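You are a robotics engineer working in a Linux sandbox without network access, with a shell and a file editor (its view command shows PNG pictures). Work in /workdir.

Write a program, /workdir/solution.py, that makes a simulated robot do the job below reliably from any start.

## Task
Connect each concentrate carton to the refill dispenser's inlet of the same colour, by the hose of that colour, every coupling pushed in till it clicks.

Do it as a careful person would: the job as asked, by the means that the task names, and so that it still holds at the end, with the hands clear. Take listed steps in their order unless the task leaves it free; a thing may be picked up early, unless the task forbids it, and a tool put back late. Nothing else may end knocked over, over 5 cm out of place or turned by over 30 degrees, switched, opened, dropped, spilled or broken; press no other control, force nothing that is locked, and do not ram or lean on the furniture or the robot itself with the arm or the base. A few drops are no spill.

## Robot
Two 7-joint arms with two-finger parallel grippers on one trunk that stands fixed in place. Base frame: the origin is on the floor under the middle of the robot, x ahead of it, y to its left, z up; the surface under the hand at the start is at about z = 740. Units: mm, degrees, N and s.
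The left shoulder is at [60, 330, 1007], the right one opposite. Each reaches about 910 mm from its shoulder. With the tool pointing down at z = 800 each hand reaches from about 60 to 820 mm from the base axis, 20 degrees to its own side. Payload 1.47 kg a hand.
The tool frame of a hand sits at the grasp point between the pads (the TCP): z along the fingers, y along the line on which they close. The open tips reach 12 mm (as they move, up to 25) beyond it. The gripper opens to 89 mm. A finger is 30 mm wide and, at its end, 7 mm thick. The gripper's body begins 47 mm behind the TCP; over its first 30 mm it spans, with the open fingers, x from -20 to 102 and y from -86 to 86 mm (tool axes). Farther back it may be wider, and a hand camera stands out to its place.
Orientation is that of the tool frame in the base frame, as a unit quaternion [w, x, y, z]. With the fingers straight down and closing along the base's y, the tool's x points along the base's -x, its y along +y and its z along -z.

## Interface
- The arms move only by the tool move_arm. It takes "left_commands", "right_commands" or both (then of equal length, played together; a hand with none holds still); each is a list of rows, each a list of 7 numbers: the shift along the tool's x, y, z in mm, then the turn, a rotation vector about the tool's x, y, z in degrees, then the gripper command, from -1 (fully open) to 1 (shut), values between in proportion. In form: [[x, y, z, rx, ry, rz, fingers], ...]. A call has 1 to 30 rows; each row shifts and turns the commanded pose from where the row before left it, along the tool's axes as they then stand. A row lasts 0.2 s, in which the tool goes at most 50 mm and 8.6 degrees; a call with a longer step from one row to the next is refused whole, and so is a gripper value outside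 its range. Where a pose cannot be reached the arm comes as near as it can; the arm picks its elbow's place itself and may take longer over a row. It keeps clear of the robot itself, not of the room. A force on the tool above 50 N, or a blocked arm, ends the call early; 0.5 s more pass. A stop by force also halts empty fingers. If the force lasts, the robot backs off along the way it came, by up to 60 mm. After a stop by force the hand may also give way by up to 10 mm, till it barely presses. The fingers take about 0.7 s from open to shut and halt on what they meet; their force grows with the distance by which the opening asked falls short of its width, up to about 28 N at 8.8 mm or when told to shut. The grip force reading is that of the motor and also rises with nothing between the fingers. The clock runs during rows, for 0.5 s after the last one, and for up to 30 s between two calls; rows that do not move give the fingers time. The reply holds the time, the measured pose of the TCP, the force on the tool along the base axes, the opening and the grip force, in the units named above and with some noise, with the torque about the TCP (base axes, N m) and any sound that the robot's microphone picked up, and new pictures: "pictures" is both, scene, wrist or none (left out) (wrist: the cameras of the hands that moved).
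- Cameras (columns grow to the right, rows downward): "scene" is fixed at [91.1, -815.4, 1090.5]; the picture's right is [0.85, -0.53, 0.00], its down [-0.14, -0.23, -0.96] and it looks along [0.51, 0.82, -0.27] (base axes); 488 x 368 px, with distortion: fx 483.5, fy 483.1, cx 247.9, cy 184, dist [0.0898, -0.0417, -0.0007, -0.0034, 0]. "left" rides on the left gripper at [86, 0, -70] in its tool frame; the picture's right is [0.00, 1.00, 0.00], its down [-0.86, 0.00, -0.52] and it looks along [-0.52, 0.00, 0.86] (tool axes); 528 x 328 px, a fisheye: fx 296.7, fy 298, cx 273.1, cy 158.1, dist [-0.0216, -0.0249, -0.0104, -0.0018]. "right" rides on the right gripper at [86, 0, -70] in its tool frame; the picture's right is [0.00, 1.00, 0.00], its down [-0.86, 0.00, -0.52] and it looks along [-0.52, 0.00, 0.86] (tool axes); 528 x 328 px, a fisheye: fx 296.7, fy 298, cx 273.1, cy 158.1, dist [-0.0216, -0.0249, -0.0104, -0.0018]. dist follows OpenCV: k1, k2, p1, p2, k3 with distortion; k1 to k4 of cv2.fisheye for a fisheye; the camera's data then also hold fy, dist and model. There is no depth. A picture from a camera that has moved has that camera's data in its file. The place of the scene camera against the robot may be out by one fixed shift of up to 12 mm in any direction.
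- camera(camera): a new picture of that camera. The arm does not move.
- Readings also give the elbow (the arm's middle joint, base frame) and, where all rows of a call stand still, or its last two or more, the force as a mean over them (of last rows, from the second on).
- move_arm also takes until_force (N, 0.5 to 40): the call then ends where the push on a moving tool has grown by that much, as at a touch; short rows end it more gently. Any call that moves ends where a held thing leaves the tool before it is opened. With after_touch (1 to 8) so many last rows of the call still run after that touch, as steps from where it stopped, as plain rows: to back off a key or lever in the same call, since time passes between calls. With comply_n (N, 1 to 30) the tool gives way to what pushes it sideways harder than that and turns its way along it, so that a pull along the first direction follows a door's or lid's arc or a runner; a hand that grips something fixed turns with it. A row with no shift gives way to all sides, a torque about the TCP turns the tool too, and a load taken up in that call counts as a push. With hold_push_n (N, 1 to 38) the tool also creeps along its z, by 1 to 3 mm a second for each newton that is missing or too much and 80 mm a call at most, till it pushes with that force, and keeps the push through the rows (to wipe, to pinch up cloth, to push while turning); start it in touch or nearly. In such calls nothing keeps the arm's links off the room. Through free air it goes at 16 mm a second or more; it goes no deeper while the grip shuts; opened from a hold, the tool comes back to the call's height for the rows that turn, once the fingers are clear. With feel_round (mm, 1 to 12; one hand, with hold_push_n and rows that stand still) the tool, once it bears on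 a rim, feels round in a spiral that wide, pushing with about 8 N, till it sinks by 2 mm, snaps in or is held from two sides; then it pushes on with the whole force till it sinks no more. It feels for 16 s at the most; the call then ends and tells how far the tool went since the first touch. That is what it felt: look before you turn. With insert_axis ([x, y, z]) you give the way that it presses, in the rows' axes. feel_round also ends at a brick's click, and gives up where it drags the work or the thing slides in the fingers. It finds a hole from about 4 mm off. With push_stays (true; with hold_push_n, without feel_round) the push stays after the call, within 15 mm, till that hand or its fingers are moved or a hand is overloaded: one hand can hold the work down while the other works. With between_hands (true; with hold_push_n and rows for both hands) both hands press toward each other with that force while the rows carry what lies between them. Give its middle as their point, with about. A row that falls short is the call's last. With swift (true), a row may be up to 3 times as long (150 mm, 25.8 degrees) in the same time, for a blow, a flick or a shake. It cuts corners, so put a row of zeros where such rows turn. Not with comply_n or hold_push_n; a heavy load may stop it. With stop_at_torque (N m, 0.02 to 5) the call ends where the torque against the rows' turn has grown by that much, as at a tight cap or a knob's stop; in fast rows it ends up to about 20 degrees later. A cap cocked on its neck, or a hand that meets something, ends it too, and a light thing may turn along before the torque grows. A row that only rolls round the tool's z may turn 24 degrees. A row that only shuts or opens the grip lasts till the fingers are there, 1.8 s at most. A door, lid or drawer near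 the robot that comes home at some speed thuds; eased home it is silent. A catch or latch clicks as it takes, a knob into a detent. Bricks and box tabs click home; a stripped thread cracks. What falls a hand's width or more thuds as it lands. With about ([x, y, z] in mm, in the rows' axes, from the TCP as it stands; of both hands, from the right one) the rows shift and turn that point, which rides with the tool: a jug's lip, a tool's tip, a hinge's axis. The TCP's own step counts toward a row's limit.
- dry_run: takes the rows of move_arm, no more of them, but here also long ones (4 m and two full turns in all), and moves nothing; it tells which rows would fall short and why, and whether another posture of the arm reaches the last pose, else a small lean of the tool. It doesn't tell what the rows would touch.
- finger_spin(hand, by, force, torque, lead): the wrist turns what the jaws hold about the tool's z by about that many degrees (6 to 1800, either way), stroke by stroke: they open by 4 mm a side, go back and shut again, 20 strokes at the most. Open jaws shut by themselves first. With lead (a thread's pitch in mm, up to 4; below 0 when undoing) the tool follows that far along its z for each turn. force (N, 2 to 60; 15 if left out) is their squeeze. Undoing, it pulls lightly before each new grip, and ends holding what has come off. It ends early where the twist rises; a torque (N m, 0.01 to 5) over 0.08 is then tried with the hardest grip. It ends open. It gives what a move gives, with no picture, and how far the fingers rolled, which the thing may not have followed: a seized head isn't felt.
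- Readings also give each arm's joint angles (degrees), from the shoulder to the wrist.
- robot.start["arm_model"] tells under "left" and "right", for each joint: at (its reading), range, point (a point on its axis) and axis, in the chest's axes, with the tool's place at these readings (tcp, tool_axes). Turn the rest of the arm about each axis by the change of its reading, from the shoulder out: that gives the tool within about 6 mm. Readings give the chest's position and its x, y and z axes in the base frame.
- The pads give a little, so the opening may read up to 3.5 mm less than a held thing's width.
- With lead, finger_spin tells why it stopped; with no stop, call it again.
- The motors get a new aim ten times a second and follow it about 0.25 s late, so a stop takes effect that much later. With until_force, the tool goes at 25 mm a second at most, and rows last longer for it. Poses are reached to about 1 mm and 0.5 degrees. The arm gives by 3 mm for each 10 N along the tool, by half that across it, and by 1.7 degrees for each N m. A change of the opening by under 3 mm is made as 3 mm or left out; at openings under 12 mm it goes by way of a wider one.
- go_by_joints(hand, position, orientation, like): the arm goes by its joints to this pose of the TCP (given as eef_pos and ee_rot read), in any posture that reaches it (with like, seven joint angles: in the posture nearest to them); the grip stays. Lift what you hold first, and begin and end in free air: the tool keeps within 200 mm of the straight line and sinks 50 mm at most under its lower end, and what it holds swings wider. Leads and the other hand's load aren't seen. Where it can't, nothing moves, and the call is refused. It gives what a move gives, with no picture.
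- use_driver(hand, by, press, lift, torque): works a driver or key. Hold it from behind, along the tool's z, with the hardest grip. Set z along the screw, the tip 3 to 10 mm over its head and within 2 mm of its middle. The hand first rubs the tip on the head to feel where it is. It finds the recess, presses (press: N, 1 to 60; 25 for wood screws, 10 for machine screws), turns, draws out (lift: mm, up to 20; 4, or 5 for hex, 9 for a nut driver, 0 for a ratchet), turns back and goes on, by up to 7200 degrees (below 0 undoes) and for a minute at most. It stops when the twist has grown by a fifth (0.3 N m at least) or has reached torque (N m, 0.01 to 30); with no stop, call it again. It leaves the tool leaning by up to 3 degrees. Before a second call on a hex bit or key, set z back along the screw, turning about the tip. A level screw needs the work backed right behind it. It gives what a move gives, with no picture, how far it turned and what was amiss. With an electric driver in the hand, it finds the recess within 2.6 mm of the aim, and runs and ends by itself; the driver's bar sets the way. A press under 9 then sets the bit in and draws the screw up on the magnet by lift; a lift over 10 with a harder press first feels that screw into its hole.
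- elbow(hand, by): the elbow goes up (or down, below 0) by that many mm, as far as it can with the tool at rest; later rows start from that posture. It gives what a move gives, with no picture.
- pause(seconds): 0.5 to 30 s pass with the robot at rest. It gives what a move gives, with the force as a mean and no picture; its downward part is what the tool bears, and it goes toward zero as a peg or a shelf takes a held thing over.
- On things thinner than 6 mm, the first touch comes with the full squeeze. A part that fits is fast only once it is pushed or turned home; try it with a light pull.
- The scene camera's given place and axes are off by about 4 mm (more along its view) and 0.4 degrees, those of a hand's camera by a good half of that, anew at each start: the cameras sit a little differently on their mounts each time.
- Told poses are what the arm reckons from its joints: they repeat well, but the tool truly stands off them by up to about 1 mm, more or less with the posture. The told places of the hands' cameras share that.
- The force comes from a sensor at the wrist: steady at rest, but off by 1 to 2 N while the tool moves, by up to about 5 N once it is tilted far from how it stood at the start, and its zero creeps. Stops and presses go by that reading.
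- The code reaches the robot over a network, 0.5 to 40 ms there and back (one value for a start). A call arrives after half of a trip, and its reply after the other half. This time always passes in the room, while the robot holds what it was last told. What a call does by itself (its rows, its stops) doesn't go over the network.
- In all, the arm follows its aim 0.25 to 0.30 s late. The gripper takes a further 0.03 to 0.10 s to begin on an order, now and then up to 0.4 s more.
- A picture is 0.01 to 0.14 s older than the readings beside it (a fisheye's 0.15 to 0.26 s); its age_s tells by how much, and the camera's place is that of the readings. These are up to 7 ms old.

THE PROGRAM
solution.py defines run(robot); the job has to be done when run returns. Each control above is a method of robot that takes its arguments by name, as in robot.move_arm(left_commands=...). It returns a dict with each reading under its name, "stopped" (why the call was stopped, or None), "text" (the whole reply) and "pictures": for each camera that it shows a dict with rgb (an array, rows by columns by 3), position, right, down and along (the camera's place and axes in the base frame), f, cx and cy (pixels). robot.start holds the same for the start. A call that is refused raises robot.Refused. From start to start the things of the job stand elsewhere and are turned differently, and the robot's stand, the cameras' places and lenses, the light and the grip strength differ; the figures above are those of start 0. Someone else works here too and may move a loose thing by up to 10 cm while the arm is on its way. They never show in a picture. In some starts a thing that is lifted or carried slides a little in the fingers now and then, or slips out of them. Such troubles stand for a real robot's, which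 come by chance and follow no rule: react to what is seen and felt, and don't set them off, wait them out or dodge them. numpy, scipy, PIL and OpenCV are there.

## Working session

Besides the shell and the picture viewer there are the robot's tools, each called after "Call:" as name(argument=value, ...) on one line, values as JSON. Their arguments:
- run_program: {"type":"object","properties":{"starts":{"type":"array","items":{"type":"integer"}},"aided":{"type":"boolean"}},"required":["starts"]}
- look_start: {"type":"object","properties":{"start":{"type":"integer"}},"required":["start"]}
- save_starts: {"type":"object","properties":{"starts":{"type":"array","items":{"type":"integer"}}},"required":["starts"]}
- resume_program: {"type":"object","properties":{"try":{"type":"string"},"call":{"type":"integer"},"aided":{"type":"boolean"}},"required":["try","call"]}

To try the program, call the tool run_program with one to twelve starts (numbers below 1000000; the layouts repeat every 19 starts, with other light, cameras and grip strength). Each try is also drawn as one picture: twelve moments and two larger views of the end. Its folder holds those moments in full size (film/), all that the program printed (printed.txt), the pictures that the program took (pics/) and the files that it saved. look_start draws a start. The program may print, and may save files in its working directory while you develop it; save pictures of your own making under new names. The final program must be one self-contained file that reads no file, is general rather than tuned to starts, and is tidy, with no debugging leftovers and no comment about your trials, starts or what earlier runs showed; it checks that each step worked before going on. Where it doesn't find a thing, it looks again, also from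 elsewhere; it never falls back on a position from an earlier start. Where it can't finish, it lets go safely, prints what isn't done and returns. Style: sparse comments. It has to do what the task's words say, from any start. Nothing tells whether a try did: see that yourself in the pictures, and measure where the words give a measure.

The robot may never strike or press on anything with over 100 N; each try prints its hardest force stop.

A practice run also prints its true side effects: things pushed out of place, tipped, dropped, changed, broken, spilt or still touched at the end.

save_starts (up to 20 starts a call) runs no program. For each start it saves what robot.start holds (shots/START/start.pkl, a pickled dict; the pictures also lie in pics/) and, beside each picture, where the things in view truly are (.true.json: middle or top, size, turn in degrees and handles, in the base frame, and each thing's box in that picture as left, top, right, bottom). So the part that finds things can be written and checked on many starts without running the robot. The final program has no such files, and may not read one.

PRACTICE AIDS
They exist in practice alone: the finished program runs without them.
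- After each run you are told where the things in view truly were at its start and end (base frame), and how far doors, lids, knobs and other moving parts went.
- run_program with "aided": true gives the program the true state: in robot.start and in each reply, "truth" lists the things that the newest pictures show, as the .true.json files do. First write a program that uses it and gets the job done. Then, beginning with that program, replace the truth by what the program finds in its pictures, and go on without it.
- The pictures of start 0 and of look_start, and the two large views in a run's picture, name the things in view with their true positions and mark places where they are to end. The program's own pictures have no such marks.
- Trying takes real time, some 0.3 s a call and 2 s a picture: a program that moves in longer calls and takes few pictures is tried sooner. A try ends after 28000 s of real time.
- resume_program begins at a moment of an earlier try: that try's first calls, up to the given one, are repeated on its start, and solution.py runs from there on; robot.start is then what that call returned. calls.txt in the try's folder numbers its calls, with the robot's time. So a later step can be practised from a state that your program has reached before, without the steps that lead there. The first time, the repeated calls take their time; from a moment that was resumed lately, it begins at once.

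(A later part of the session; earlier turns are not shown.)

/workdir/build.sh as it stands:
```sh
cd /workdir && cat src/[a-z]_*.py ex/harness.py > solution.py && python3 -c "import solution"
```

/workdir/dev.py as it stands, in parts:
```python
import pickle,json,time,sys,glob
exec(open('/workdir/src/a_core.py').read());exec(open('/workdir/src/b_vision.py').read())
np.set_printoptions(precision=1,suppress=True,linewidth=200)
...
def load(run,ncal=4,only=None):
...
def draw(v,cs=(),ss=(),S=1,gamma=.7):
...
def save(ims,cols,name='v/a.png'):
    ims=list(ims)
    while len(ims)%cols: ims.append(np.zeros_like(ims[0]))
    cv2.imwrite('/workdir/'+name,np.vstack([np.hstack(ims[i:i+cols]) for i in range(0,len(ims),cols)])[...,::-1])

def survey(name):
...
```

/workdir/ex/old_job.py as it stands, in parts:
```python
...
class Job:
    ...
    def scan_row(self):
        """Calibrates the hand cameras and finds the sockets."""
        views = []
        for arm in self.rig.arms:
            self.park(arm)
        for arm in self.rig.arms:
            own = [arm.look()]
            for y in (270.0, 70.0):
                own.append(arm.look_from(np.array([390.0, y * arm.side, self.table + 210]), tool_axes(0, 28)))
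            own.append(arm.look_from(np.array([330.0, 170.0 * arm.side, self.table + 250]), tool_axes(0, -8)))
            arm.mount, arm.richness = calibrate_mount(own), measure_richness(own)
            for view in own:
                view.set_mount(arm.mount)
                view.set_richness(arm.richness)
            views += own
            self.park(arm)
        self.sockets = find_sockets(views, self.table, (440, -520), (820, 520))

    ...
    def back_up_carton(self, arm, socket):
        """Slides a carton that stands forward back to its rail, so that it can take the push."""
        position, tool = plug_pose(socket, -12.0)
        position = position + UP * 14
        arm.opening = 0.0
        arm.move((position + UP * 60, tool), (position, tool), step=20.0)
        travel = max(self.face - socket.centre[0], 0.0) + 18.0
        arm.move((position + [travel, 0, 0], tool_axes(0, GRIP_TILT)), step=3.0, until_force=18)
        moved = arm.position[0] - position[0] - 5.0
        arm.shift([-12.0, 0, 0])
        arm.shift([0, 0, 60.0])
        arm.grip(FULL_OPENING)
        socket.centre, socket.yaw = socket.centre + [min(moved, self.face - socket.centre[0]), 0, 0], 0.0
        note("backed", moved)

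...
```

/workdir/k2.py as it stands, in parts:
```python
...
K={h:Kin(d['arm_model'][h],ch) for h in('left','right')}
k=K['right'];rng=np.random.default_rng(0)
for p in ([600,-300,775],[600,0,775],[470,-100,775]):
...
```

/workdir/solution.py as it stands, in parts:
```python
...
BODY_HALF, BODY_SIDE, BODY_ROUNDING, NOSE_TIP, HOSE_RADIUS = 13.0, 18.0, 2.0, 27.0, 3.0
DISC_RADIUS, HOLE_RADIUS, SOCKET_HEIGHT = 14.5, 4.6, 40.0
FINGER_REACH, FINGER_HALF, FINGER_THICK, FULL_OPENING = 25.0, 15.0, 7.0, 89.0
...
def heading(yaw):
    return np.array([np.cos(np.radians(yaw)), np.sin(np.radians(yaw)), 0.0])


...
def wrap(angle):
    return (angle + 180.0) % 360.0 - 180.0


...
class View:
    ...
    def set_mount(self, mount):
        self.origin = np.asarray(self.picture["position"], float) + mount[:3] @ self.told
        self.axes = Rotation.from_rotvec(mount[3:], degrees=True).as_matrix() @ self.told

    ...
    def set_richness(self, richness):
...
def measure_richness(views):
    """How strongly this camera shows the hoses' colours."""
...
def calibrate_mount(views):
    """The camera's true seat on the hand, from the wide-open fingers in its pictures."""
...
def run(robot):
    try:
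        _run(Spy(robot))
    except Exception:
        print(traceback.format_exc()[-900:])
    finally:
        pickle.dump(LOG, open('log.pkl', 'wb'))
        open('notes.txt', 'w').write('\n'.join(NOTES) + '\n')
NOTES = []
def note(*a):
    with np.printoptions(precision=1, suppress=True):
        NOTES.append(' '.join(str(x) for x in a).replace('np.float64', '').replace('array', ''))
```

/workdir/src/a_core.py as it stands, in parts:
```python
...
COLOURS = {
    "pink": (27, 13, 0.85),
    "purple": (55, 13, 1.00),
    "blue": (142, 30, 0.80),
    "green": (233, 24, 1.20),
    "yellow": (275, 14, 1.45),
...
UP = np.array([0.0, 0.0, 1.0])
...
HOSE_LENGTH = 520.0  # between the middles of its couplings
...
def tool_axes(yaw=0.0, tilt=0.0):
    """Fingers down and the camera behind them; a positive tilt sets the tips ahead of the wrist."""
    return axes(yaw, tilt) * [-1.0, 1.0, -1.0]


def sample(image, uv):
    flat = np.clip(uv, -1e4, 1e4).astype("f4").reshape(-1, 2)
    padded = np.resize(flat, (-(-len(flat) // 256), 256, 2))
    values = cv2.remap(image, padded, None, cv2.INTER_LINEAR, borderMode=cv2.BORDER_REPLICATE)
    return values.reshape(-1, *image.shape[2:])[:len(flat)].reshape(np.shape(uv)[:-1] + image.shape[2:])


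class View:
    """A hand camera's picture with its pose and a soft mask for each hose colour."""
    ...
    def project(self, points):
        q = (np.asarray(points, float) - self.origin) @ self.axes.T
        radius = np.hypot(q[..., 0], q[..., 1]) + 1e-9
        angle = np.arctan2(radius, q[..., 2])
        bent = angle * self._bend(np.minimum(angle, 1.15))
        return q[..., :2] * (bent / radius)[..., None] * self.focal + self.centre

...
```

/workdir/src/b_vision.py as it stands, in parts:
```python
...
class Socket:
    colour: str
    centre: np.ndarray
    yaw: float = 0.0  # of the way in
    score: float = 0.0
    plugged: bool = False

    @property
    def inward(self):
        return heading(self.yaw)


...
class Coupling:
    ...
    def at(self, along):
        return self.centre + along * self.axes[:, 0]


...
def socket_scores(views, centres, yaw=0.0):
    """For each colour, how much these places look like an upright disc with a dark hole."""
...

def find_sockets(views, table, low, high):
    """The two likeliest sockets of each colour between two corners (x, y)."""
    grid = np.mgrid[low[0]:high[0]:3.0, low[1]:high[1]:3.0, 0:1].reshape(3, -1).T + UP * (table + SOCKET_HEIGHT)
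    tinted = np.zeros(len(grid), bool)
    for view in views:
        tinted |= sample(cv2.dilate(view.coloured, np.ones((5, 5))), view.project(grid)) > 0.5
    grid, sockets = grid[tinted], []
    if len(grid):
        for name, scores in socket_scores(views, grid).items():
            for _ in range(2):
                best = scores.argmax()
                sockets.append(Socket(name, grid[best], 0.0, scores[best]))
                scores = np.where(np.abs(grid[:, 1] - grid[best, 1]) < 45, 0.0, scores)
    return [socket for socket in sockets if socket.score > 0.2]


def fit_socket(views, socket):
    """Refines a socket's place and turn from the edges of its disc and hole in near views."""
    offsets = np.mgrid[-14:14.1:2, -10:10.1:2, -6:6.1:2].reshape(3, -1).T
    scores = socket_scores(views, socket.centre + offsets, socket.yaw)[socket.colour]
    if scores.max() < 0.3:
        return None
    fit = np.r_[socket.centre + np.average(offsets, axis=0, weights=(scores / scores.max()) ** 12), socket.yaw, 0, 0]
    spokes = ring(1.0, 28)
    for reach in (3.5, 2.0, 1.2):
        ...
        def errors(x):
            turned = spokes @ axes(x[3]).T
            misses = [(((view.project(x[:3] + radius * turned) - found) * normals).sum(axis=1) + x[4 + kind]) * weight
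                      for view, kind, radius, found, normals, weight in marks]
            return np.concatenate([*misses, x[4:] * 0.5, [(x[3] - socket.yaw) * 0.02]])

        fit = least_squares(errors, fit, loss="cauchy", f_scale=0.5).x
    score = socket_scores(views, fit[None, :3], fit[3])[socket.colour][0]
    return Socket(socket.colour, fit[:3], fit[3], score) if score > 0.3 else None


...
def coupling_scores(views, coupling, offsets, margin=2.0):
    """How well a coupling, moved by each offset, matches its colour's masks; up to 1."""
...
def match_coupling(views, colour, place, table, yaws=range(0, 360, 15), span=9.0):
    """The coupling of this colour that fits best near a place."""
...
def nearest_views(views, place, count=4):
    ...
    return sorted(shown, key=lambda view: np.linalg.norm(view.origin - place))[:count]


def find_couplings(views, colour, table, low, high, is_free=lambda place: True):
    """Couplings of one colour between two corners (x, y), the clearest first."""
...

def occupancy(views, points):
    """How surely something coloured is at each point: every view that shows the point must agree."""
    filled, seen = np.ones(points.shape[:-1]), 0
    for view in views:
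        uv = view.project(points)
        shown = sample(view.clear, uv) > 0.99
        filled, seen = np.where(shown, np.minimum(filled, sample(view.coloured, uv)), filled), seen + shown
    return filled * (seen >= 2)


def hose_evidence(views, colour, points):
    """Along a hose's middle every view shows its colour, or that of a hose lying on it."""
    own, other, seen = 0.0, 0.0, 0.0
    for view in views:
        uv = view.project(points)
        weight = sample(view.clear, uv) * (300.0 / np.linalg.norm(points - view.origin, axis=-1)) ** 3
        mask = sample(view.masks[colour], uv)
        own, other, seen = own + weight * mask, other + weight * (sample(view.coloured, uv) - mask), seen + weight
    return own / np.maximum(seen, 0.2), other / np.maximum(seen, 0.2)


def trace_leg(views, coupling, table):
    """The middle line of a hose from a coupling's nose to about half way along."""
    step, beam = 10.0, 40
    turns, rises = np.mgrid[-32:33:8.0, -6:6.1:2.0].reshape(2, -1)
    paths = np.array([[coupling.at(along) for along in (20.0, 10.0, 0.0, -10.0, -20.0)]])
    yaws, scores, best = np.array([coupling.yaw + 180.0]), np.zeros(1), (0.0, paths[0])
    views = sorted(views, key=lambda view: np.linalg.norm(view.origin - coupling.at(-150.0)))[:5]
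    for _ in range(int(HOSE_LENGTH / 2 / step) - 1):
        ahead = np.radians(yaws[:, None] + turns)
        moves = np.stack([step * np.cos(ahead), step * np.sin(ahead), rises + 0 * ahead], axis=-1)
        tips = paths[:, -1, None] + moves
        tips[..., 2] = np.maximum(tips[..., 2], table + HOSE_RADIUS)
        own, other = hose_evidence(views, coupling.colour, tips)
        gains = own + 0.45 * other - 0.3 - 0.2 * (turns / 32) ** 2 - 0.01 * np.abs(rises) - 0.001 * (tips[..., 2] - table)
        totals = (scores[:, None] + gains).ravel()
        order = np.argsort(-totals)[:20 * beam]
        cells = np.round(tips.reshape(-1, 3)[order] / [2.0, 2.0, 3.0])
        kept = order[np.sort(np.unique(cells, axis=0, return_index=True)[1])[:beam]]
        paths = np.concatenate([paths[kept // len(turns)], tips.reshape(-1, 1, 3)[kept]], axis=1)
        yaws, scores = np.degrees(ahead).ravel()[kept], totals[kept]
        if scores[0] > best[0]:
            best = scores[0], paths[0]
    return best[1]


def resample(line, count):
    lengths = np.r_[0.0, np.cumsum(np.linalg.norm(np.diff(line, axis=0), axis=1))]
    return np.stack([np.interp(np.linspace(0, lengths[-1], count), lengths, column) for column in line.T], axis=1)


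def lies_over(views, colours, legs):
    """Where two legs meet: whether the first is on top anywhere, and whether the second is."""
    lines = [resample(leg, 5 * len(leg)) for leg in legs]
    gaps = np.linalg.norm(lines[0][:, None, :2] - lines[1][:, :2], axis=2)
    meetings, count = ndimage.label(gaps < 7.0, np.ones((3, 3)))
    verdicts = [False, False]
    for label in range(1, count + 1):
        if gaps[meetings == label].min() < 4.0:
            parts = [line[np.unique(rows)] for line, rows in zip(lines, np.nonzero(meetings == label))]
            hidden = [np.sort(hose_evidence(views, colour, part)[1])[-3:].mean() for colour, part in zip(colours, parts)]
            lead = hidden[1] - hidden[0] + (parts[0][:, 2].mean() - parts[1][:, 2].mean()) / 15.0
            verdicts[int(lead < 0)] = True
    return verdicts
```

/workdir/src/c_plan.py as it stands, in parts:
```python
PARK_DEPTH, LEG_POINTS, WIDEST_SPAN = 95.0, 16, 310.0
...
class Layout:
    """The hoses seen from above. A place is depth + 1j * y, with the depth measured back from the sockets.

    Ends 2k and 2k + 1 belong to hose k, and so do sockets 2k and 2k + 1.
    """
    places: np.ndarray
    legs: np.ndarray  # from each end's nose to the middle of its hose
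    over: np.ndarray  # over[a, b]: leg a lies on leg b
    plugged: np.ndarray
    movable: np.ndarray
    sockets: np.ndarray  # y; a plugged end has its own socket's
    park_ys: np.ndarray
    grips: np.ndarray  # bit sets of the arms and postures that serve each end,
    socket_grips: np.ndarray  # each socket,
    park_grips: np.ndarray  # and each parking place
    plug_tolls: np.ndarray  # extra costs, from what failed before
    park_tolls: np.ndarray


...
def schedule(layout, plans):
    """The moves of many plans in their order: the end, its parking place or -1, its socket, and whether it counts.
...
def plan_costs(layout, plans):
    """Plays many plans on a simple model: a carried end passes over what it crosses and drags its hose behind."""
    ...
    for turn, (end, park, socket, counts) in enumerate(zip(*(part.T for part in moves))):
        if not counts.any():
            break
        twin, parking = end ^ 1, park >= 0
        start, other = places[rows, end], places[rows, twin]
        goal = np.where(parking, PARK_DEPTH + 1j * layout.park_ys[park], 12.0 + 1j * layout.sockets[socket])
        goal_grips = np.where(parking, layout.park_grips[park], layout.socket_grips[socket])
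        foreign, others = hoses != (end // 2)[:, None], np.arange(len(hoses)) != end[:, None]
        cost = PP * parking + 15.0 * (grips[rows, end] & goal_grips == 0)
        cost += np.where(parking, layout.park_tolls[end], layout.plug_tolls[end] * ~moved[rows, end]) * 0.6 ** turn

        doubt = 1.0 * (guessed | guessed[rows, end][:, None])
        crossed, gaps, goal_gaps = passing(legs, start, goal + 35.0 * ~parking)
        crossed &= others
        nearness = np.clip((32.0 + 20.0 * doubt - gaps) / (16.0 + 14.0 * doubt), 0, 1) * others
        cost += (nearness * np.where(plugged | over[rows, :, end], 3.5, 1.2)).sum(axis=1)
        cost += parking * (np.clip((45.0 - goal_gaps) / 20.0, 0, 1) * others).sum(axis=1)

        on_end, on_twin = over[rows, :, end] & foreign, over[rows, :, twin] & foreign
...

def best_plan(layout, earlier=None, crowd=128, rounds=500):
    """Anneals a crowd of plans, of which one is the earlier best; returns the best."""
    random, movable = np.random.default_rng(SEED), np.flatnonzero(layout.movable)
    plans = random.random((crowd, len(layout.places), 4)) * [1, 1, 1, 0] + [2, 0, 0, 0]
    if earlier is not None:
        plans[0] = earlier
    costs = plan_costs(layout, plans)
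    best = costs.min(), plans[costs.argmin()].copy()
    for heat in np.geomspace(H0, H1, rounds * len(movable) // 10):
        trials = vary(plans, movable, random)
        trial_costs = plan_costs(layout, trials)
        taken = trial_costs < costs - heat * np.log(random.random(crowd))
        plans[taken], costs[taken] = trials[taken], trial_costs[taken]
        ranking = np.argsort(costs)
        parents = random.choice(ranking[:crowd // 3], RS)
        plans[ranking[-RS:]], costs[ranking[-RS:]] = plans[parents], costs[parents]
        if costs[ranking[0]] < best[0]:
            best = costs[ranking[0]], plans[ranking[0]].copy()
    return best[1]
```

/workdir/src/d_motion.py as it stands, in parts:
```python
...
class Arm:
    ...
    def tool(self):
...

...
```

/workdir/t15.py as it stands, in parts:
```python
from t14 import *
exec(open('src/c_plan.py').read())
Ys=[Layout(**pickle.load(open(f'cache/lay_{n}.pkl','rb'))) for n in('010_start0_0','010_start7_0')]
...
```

View /workdir/v/a.png

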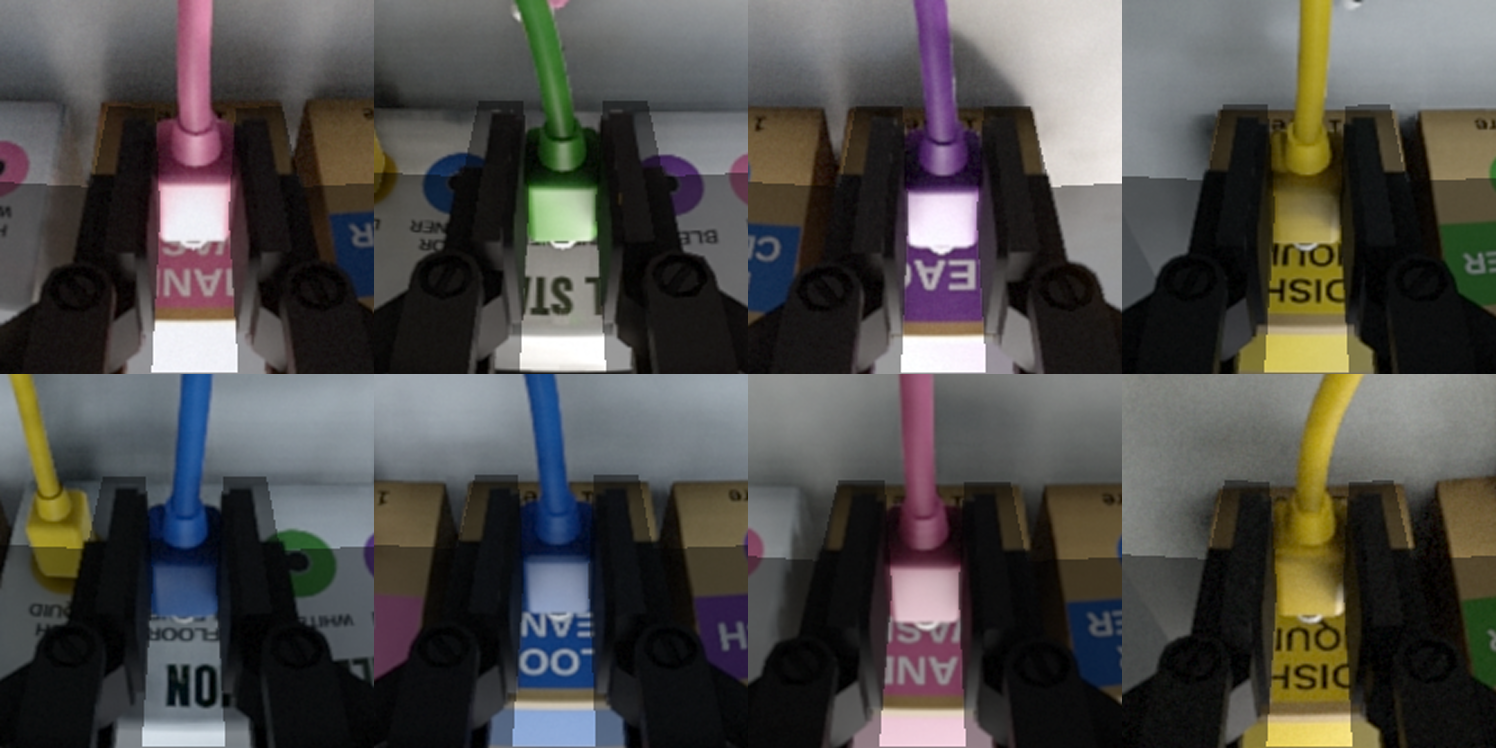

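```bash
cd /workdir; cat > t17.py <<'E'
from dev import *
H=pickle.load(open('cache/inhand.pkl','rb'))
def held_pose(view,colour,centre):
    """centre: expected, in the frame of a level coupling at the TCP"""
    frame=view.tool@tool_axes(0,12).T
    across=np.array([-6.5,-5,-3.5,3.5,5,6.5])
    arc=np.radians([-50,-30,-10,10,30,50])
    edges=np.array([[[12.4,y,8.4] for y in across],[[-12.4,y,8.4] for y in across],[[-12.4,y,-8.4] for y in(-7,-6.5,-6,6,6.5,7)],
        [[-13,5.5*np.sin(a),5.5*np.cos(a)] for a in arc]])
    logs=cv2.GaussianBlur(np.log(view.rgb+8),(0,0),1.0)
    slope=np.gradient(logs,axis=0)
    grid=np.mgrid[-8:8.1:0.25,-20:20.1:1.0].reshape(2,-1).T
    pts=np.einsum('nij,eki->nekj',Rotation.from_euler('y',grid[:,1:],degrees=True).as_matrix(),edges)+centre+grid[:,0,None,None,None]*UP
    g=np.linalg.norm(sample(slope,view.project(view.tcp+pts@frame.T)).mean(axis=2),axis=-1)
    sc=np.sqrt(np.minimum(g,.4)).sum(axis=1)-(grid[:,0]/12)**2-(grid[:,1]/30)**2
    b=sc.argmax();return grid[b],sc[b],g[b],view.tcp+pts[b].reshape(-1,3)@frame.T
ims=[]
for run,i,a,T in H:
    v=View(*a);frame=v.tool@tool_axes(0,12).T
    t=min((t for t in T if t['name'].endswith('coupling')),key=lambda t:np.linalg.norm(t['centre']-v.tcp))
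    c=(t['centre']-v.tcp)@frame
    r,sc,g,P=held_pose(v,0,np.array([9.9,0,-20.6]))
    print(run[4:],i,t['name'][:3],'true',c-[9.9,0,-20.6],t['tilt'],'equiv dz %.1f'%(c[2]+20.6+(c[0]-9.9)*.6),'fit',r,'%.2f'%sc,np.round(g*10))
    im=draw(v,S=3)
    for u in (v.project(P)+.5)*3-.5: cv2.circle(im,(int(u[0]),int(u[1])),1,(255,0,0),-1)
    ims.append(im[480:800,720:930])
save(ims[:21],7)
E
python3 t17.py
```

```text
start0 74 pin true [-1.5 -0.4  0.1] 90 equiv dz -0.8 fit [-3.  5.] 2.00 [4. 3. 1. 3.]
start0 183 yel true [2.4 0.5 0.4] 90 equiv dz 1.8 fit [ 1. -2.] 1.79 [8. 4. 1. 1.]
start0 253 yel true [2.4 0.9 1.8] 90 equiv dz 3.2 fit [1.5 2. ] 2.35 [6. 4. 5. 2.]
start0 318 gre true [ 2.6  0.3 -0. ] 90 equiv dz 1.5 fit [0. 1.] 2.53 [4. 5. 5. 5.]
start0 384 gre true [1.1 0.3 0.8] 90 equiv dz 1.4 fit [-0.2 -2. ] 2.02 [4. 7. 3. 0.]
start0 463 gre true [2.  0.9 1.1] 89 equiv dz 2.3 fit [1.5 1. ] 2.13 [8. 4. 4. 1.]
start0 535 pur true [ 2.6 -0.2  0.6] 90 equiv dz 2.2 fit [-1.  3.] 2.43 [5. 4. 3. 4.]
start0 604 pur true [1.4 0.5 0.9] 89 equiv dz 1.8 fit [0.5 1. ] 1.61 [2. 4. 1. 1.]
start0 733 pin true [ 1.5  0.7 -0.1] 90 equiv dz 0.8 fit [-0.5  2. ] 2.46 [4. 5. 3. 6.]
start7 60 yel true [ 1.9 -0.5  0.5] 90 equiv dz 1.6 fit [0.8 3. ] 2.04 [5. 1. 2. 4.]
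start7 128 yel true [ 2.6 -0.3 -0.2] 90 equiv dz 1.4 fit [0. 2.] 2.29 [3. 3. 6. 4.]
start7 196 pin true [2.7 0.8 0.4] 90 equiv dz 2.0 fit [0.8 3. ] 2.47 [4. 3. 4. 6.]
start7 262 blu true [2.5 0.7 1. ] 90 equiv dz 2.5 fit [1. 0.] 2.05 [1. 2. 7. 4.]
start7 311 gre true [ 3.7  0.5 -1.7] 90 equiv dz 0.5 fit [-0.2  3. ] 2.46 [4. 4. 4. 4.]
start7 510 pin true [ 4.3  0.5 -0.1] 90 equiv dz 2.5 fit [0.8 2. ] 2.20 [2. 5. 2. 5.]
start7 576 blu true [2.6 1.1 0.4] 90 equiv dz 2.0 fit [0.8 3. ] 2.27 [3. 4. 4. 3.]
start7 643 blu true [ 2.2 -0.3  0.2] 84 equiv dz 1.5 fit [2.2 1. ] 2.25 [3. 3. 6. 4.]
start7 763 pur true [ 4.9  0.6 -3.1] 83 equiv dz -0.2 fit [1. 1.] 1.94 [3. 2. 2. 3.]
start15 62 pin true [ 1.9 -0.3  0.3] 90 equiv dz 1.4 fit [0. 4.] 2.35 [4. 4. 3. 3.]
start15 130 gre true [2.1 0.3 0.9] 90 equiv dz 2.1 fit [0. 1.] 2.43 [3. 4. 8. 4.]
start15 217 gre true [ 2.4 -0.2  1. ] 90 equiv dz 2.5 fit [0. 0.] 2.47 [6. 4. 4. 3.]
start15 299 yel true [ 2.  -0.2 -0.8] 90 equiv dz 0.4 fit [-1.5  3. ] 1.75 [5. 1. 2. 2.]
start15 421 pin true [-0.2 -0.4  1.2] 90 equiv dz 1.1 fit [-1.  3.] 2.25 [4. 2. 5. 3.]
start15 608 pur true [ 1.5 -0.8  0.4] 92 equiv dz 1.3 fit [-0.8  5. ] 2.08 [5. 2. 2. 3.]
start15 677 pur true [ 0.1  0.1 -0. ] 91 equiv dz 0.0 fit [-1.2  5. ] 2.22 [3. 3. 4. 3.]
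start15 752 blu true [ 1.9 -0.3 -1.4] 90 equiv dz -0.2 fit [-1.  5.] 2.12 [3. 2. 4. 3.]
start15 960 blu true [ 0.1 -0.4  0.4] 90 equiv dz 0.4 fit [-1.  2.] 1.91 [3. 1. 3. 2.]
```

View /workdir/v/a.png

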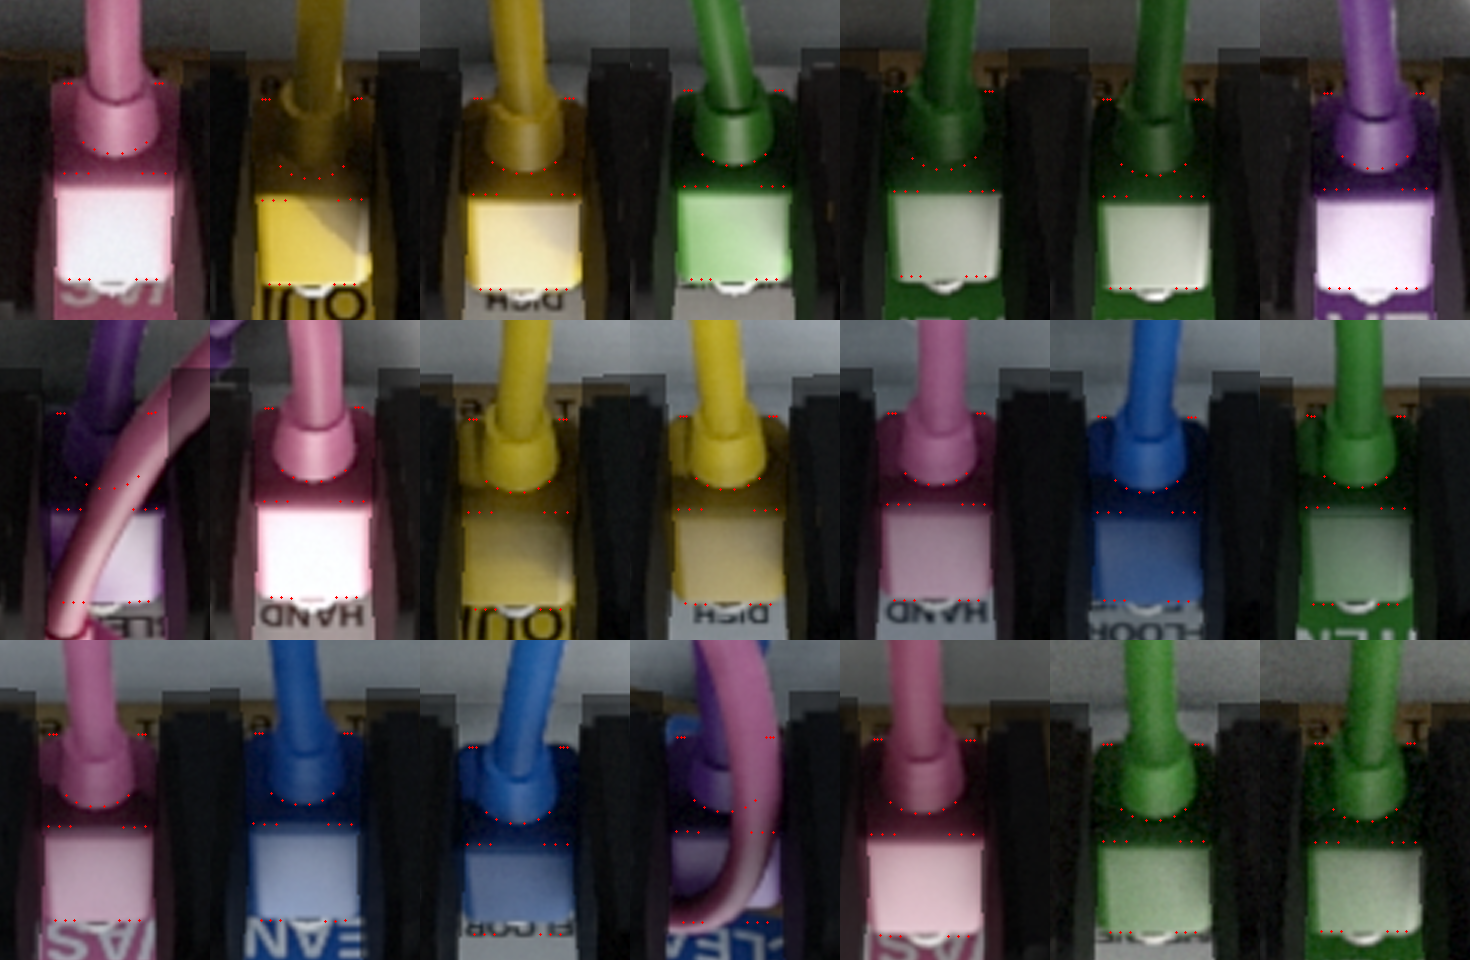

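```bash
cd /workdir; cat > t18.py <<'E'
from dev import *
REL=dict(yellow=(-80,-250),green=(0,-160),blue=(250,-40),purple=(340,40),pink=(160,80))
for name in sys.argv[1:]:
    V,face,mid,T=survey(name);c=mid-45;out=[];t=time.time()
    S=[np.array([face-14,c+y,780]) for col in REL for y in REL[col]]
    free=lambda p:all(np.linalg.norm(p-s)>22 for s in S)
    for col in COLOURS:
        F=find_couplings(V,col,740,(face-350,mid-480),(face-10,mid+520),free)
        W=[k for k in T if k.colour==col and k.centre[2]<770]
        for w in W:
            m=[f for f in F if np.linalg.norm(f.centre-w.centre)<10]
            if not m: out.append('MISS %s(%d,%d)'%(col,face-w.centre[0],w.centre[1]-c))
            elif m[0].score<.6 or F.index(m[0])>=len(W): out.append('weak %s %.2f#%d'%(col[:3],m[0].score,F.index(m[0])))
        for f in F:
            if all(np.linalg.norm(f.centre-w.centre)>=10 for w in W): out.append('false %s %.2f(%d,%d,%d)'%(col[:3],f.score,face-f.centre[0],f.centre[1]-c,f.centre[2]-740))
    print(name[4:],'%.0fs'%(time.time()-t),'; '.join(out),flush=True)
E
export OMP_NUM_THREADS=1; python3 t18.py 010_start0_{0,1,2,3,4,5,6,7,8,9,12,14} 010_start15_{0,1,2,3} > v/o1.txt & python3 t18.py 010_start7_{0,1,2,3,4,5,6,7,8,9,11} 010_start15_{4,5,7,9,11} > v/o2.txt; wait; cat v/o1.txt v/o2.txt
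```

```text
start0_0 3s 
start0_1 3s weak blu 0.56#1
start0_2 5s weak blu 0.57#1; false yel 0.44(132,-257,19)
start0_3 3s weak pur 0.58#1; weak blu 0.51#1
start0_4 3s weak pin 0.49#1; weak blu 0.55#1
start0_5 3s weak pin 0.50#1; weak pur 0.59#1; weak blu 0.52#1
start0_6 3s weak pin 0.51#1; false pin 0.34(127,158,19); weak blu 0.57#1
start0_7 3s weak pin 0.46#1; weak pur 0.58#0
start0_8 3s 
start0_9 4s false yel 0.50(8,-344,29)
start0_12 3s 
start0_14 4s 
start15_0 4s MISS yellow(90,-33)
start15_1 4s false pin 0.32(115,172,23)
start15_2 4s weak pin 0.46#0; false pin 0.33(113,171,21)
start15_3 4s weak pin 0.44#0; false pin 0.32(114,166,30)
start7_0 4s 
start7_1 5s 
start7_2 5s 
start7_3 6s 
start7_4 6s 
start7_5 7s 
start7_6 7s false blu 0.33(197,142,10)
start7_7 6s false pin 0.32(146,57,15)
start7_8 6s 
start7_9 7s 
start7_11 6s false pin 0.57(46,280,37); false pur 0.81(38,353,49)
start15_4 3s weak pin 0.52#0; weak yel 0.51#0
start15_5 3s false pin 0.34(114,174,22)
start15_7 3s weak blu 0.44#1
start15_9 2s weak blu 0.32#0
start15_11 2s weak blu 0.36#0
```

```bash
cd /workdir; python3 - <<'E'
s=open('src/b_vision.py').read()
# drop occupancy
a=s.index('def occupancy');b=s.index('def hose_evidence');s=s[:a]+s[b:]
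s=s.replace('''    plugged: bool = False

''','''    filled: bool = False
    clicked: bool = False

''')
s=s.replace('''    score: float = 0.0

    @property
    def axes(self):''','''    score: float = 0.0
    socket: Socket = None
    leg: np.ndarray = None

    @property
    def axes(self):''')
a=s.index('def find_sockets');b=s.index('def fit_socket')
s=s[:a]+'''def find_sockets(views, table, low, high, yaw=0.0):
    """The two likeliest sockets of each colour between two corners (x, y)."""
    grid = np.mgrid[low[0]:high[0]:3.0, low[1]:high[1]:3.0, 0:1].reshape(3, -1).T + UP * (table + SOCKET_HEIGHT)
    tinted = np.zeros(len(grid), bool)
    for view in views:
        tinted |= sample(cv2.dilate(view.coloured, np.ones((5, 5))), view.project(grid)) > 0.5
    grid, sockets = grid[tinted], []
    if len(grid):
        for name, scores in socket_scores(views, grid, yaw).items():
            for _ in range(2):
                best = scores.argmax()
                sockets.append(Socket(name, grid[best], yaw, scores[best]))
                scores = np.where(np.abs(grid[:, 1] - grid[best, 1]) < 45, 0.0, scores)
    return [socket for socket in sockets if socket.score > 0.35]


'''+s[b:]
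s=s.replace("def fit_socket(views, socket):","def fit_socket(views, socket, table):")
s=s.replace("[(x[3] - socket.yaw) * 0.02]])","[0.02 * (x[3] - socket.yaw), 0.5 * (x[2] - table - SOCKET_HEIGHT)]])")
s=s.replace("return Socket(socket.colour, fit[:3], fit[3], score) if score > 0.3 else None","return Socket(socket.colour, fit[:3], fit[3], score) if score > 0.55 else None")
s=s.replace('''def trace_leg(views, coupling, table):
    """The middle line of a hose from a coupling's nose to about half way along."""''','''def trace_hose(views, coupling, table, length):
    """The middle line of a hose from a coupling's nose on, as far as it is seen."""''')
s=s.replace("for _ in range(int(HOSE_LENGTH / 2 / step) - 1):","for _ in range(int(length / step) - 1):")
s=s.replace('''def resample(''','''def find_ends(views, colour, table, area, known, is_free):
    """Adds the free ends of a hose to the known ones; a faint or missing end is sought by following the hose."""
    found = find_couplings(views, colour, table, *area, is_free) if len(known) < 2 else []
    ends = (known + found)[:2]
    if len(known) < 2 and ends and (len(ends) < 2 or ends[1].score < 0.6):
        line = trace_hose(views, ends[0], table, HOSE_LENGTH)
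        if len(line) * 10.0 > HOSE_LENGTH - 40:
            run = line[-2] - line[-6]
            yaws = np.degrees(np.arctan2(run[1], run[0])) + np.arange(-45, 46, 15)
            for place in line[-1:-6:-2]:
                near = nearest_views(views, place)
                if near:
                    found.append(match_coupling(near, colour, place + UP * 3, table, yaws))
        rivals = [end for end in found if np.linalg.norm(end.centre - ends[0].centre) > 15 and is_free(end.centre)]
        merits = [end.score + 0.2 * (np.linalg.norm(end.centre - line[-2]) < 35) for end in rivals]
        ends[1:] = [rivals[np.argmax(merits)]] if rivals and max(merits) > 0.4 else []
    for end in ends:
        end.leg = trace_hose(views, end, table, HOSE_LENGTH / 2)
    return ends


def resample(''')
s=s.replace('''def lies_over(views, colours, legs):
    """Where two legs meet: whether the first is on top anywhere, and whether the second is."""
    lines = [resample(leg, 5 * len(leg)) for leg in legs]''','''def lies_over(views, *ends):
    """Where the legs of two ends meet: whether the first is on top anywhere, and whether the second is."""
    lines = [resample(end.leg, 5 * len(end.leg)) for end in ends]''')
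s=s.replace("hose_evidence(views, colour, part)[1])[-3:].mean() for colour, part in zip(colours, parts)]","hose_evidence(views, end.colour, part)[1])[-3:].mean() for end, part in zip(ends, parts)]")
s+='''

def slip_in_hand(view, coupling):
    """How far a held coupling sits above its expected pose and how far its nose is raised, from its cross edges."""
    across, arc = np.array([-6.5, -5.0, -3.5, 3.5, 5.0, 6.5]), np.radians([-50, -30, -10, 10, 30, 50])
    edges = np.array([[[12.4, y, 8.4] for y in across], [[-12.4, y, 8.4] for y in across],
                      [[-12.4, y, -8.4] for y in 7.0 * np.tanh(across / 3)],
                      [[-13.0, 5.5 * np.sin(angle), 5.5 * np.cos(angle)] for angle in arc]])
    trials = np.mgrid[-9:9.1:0.25, -24:24.1:1.0].reshape(2, -1).T
    turns = Rotation.from_euler("y", -trials[:, 1:], degrees=True).as_matrix()
    local = np.einsum("nij,ekj->neki", turns, edges) + trials[:, 0, None, None, None] * UP
    slope = np.gradient(cv2.GaussianBlur(np.log(view.rgb + 8), (0, 0), 1.0), axis=0)
    found = sample(slope, view.project(coupling.centre + local @ coupling.axes.T)).mean(axis=2)
    scores = np.sqrt(np.minimum(np.linalg.norm(found, axis=-1), 0.4)).sum(axis=1)
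    return trials[np.argmax(scores - (trials[:, 0] / 12) ** 2 - (trials[:, 1] / 30) ** 2)]
'''
open('src/b_vision.py','w').write(s)

s=open('src/c_plan.py').read()
s=s.replace('''    plug_tolls: np.ndarray  # extra costs, from what failed before
    park_tolls: np.ndarray
''','''    tolls: np.ndarray  # extra costs for an end's first move to each socket, then to each parking place
    hindrances: np.ndarray  # extra costs for taking an end before all others
''')
s=s.replace("cost = PP * parking +","cost = 0.5 * parking +")
s=s.replace('''        cost += np.where(parking, layout.park_tolls[end], layout.plug_tolls[end] * ~moved[rows, end]) * 0.6 ** turn
''','''        cost += layout.tolls[end, np.where(parking, len(hoses) + park, socket)] * ~moved[rows, end]
        cost += layout.hindrances[end] * (turn == 0)
''')
s=s.replace("crowd=128, rounds=500","crowd=256").replace("default_rng(SEED)","default_rng(0)").replace("np.geomspace(H0, H1, rounds * len(movable) // 10)","np.geomspace(0.7, 0.12, 10 + 5 * len(movable) ** 2)")
s=s.replace("ranking[:crowd // 3], RS)","ranking[:crowd // 3], 5)").replace("ranking[-RS:]","ranking[-5:]")
open('src/c_plan.py','w').write(s)
E
cat > src/d_motion.py <<'E'


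GRIP_TILT, APPROACH_OPENING, ROW_HEIGHT = 12.0, 26.0, 100.0
GRIP_OFFSET = np.array([-12.0, 0.0, 20.6])  # the TCP in the frame of the coupling it holds
# Outermost points of a nearly shut hand in the tool frame: fingertips, knuckles, palm, camera, front box.
HAND_POINTS = np.array([[x, y * side, z] for side in (-1, 1) for x, y, z in (
    (-15, 20, 25.5), (15, 20, 25.5), (-15, 27, 16), (-8, 66, -40), (8, 66, -40), (-25, 52, -45), (25, 52, -45),
    (105, 18, -60), (-57, 20, -77))])
# The last joint's dead zone lies about straight ahead, so each posture serves one side of it.
ELBOW_OUT, ELBOW_IN = (-125, 45, 133, 125, -33, 90, -158), (106, 42, -138, 128, 27, 85, 137)


def grip_pose(coupling, table, along=0.0, lift=0.0):
    frame = axes(coupling.yaw, coupling.pitch if abs(coupling.pitch) > 7 else 0.0)
    tool = frame @ tool_axes(0, GRIP_TILT)
    position = coupling.centre + frame @ GRIP_OFFSET + along * heading(coupling.yaw)
    lowest = (position + HAND_POINTS @ tool.T)[:, 2].min()
    return position + UP * max(0.0, table + 1.0 + lift - lowest), tool


def seated(socket):
    """A coupling that is home in this socket."""
    return Coupling(socket.colour, socket.centre - (BODY_HALF - 1) * socket.inward, socket.yaw, score=1.0, socket=socket)


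class Rig:
    """The robot, its newest readings and its two arms."""

    def __init__(self, robot):
        self.robot = robot
        self.state = robot.start
        self.arms = [Arm(self, "right", -1.0), Arm(self, "left", 1.0)]

    def call(self, control, **arguments):
        self.state = getattr(self.robot, control)(**arguments)
        return self.state


class Arm:
    def __init__(self, rig, name, side):
        self.rig, self.name, self.side = rig, name, side
        self.shoulder = np.array([60.0, 330.0 * side, 1007.0])
        self.rest = np.array([380.0, 420.0 * side, 1030.0])
        self.opening = FULL_OPENING
        self.mount, self.richness = np.zeros(6), np.ones(len(COLOURS))

    def reading(self, key):
        return np.array(self.rig.state[f"{self.name}_{key}"], float)

    @property
    def position(self):
        return self.reading("eef_pos")

    @property
    def tool(self):
        return Rotation.from_quat(np.roll(self.reading("ee_rot"), -1)).as_matrix()

    @property
    def width(self):
        return float(self.reading("width"))

    @property
    def force(self):
        return self.reading("mean force" if f"{self.name}_mean force" in self.rig.state else "ft_force")

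    def strain(self, posture, pose):
        """Below 1 where this posture suits a pose, by the arm's stretch and the last joint's range."""
        position, tool = pose
        run = position - 250.0 * tool[:, 2] - self.shoulder
        turn = wrap(np.degrees(np.arctan2(-tool[0, 1], tool[1, 1]) - np.arctan2(run[1], run[0]))) * self.side
        turn = turn if posture is ELBOW_IN else -turn
        return max(np.linalg.norm(run) / 712.0, 0.0 if turn > 150 else 0.8 + turn / 190.0)

    def rows(self, way, step=45.0, turn=8.0):
        """Rows that lead from the present pose through poses of (position, tool axes or None)."""
        position, tool, rows = self.position, self.tool, []
        for goal, goal_tool in way:
            twist = np.zeros(3) if goal_tool is None else Rotation.from_matrix(tool.T @ goal_tool).as_rotvec(True)
            count = max(1, int(np.ceil(max(np.linalg.norm(goal - position) / step, np.linalg.norm(twist) / turn))))
            for _ in range(count):
                rows.append([*(tool.T @ (goal - position) / count), *(twist / count)])
                tool = tool @ Rotation.from_rotvec(twist / count, degrees=True).as_matrix()
            position = goal
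        return rows

    def commands(self, rows):
        fingers = 1.0 - 2.0 * self.opening / FULL_OPENING
        return {f"{self.name}_commands": [[*map(float, row), fingers] for row in rows]}

    def play(self, rows, still=0, **options):
        """Runs the rows; false if they were stopped or fell short."""
        rows = list(rows) + [np.zeros(6)] * still
        for first in range(0, len(rows), 30):
            reply = self.rig.call("move_arm", **self.commands(rows[first:first + 30]), **options)
            if reply["stopped"] or any("out of reach" in key for key in reply):
                note("   stop", len(LOG), self.name, self.position, self.force, (reply["stopped"] or "out of reach")[:70])  # dev
                return False
        return True

    def move(self, *way, step=45.0, still=0, **options):
        return self.play(self.rows(way, step), still, **options)

    def shift(self, by, step=45.0, still=0, **options):
        return self.move((self.position + by, None), step=step, still=still, **options)

    def feel_to(self, *way, limit=6.0):
        """Goes slowly and stops at a touch."""
        return self.move(*way, step=5.0, until_force=limit)

    def settle(self, position, tool, tolerance=0.5):
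        for _ in range(3):
            if np.linalg.norm(self.position - position) > tolerance:
                self.move((position, tool), step=10.0, still=2)

    def grip(self, opening):
        self.opening = opening
        self.play([], still=3)

    def reaches(self, way):
        rows = self.rows(way, 200.0, 40.0)[:30]
        try:
            return not any("fall short" in key for key in self.rig.robot.dry_run(**self.commands(rows)))
        except self.rig.robot.Refused:
            return False

    def withdraw(self, posture=ELBOW_OUT):
        """Goes up to the resting place and takes a posture there."""
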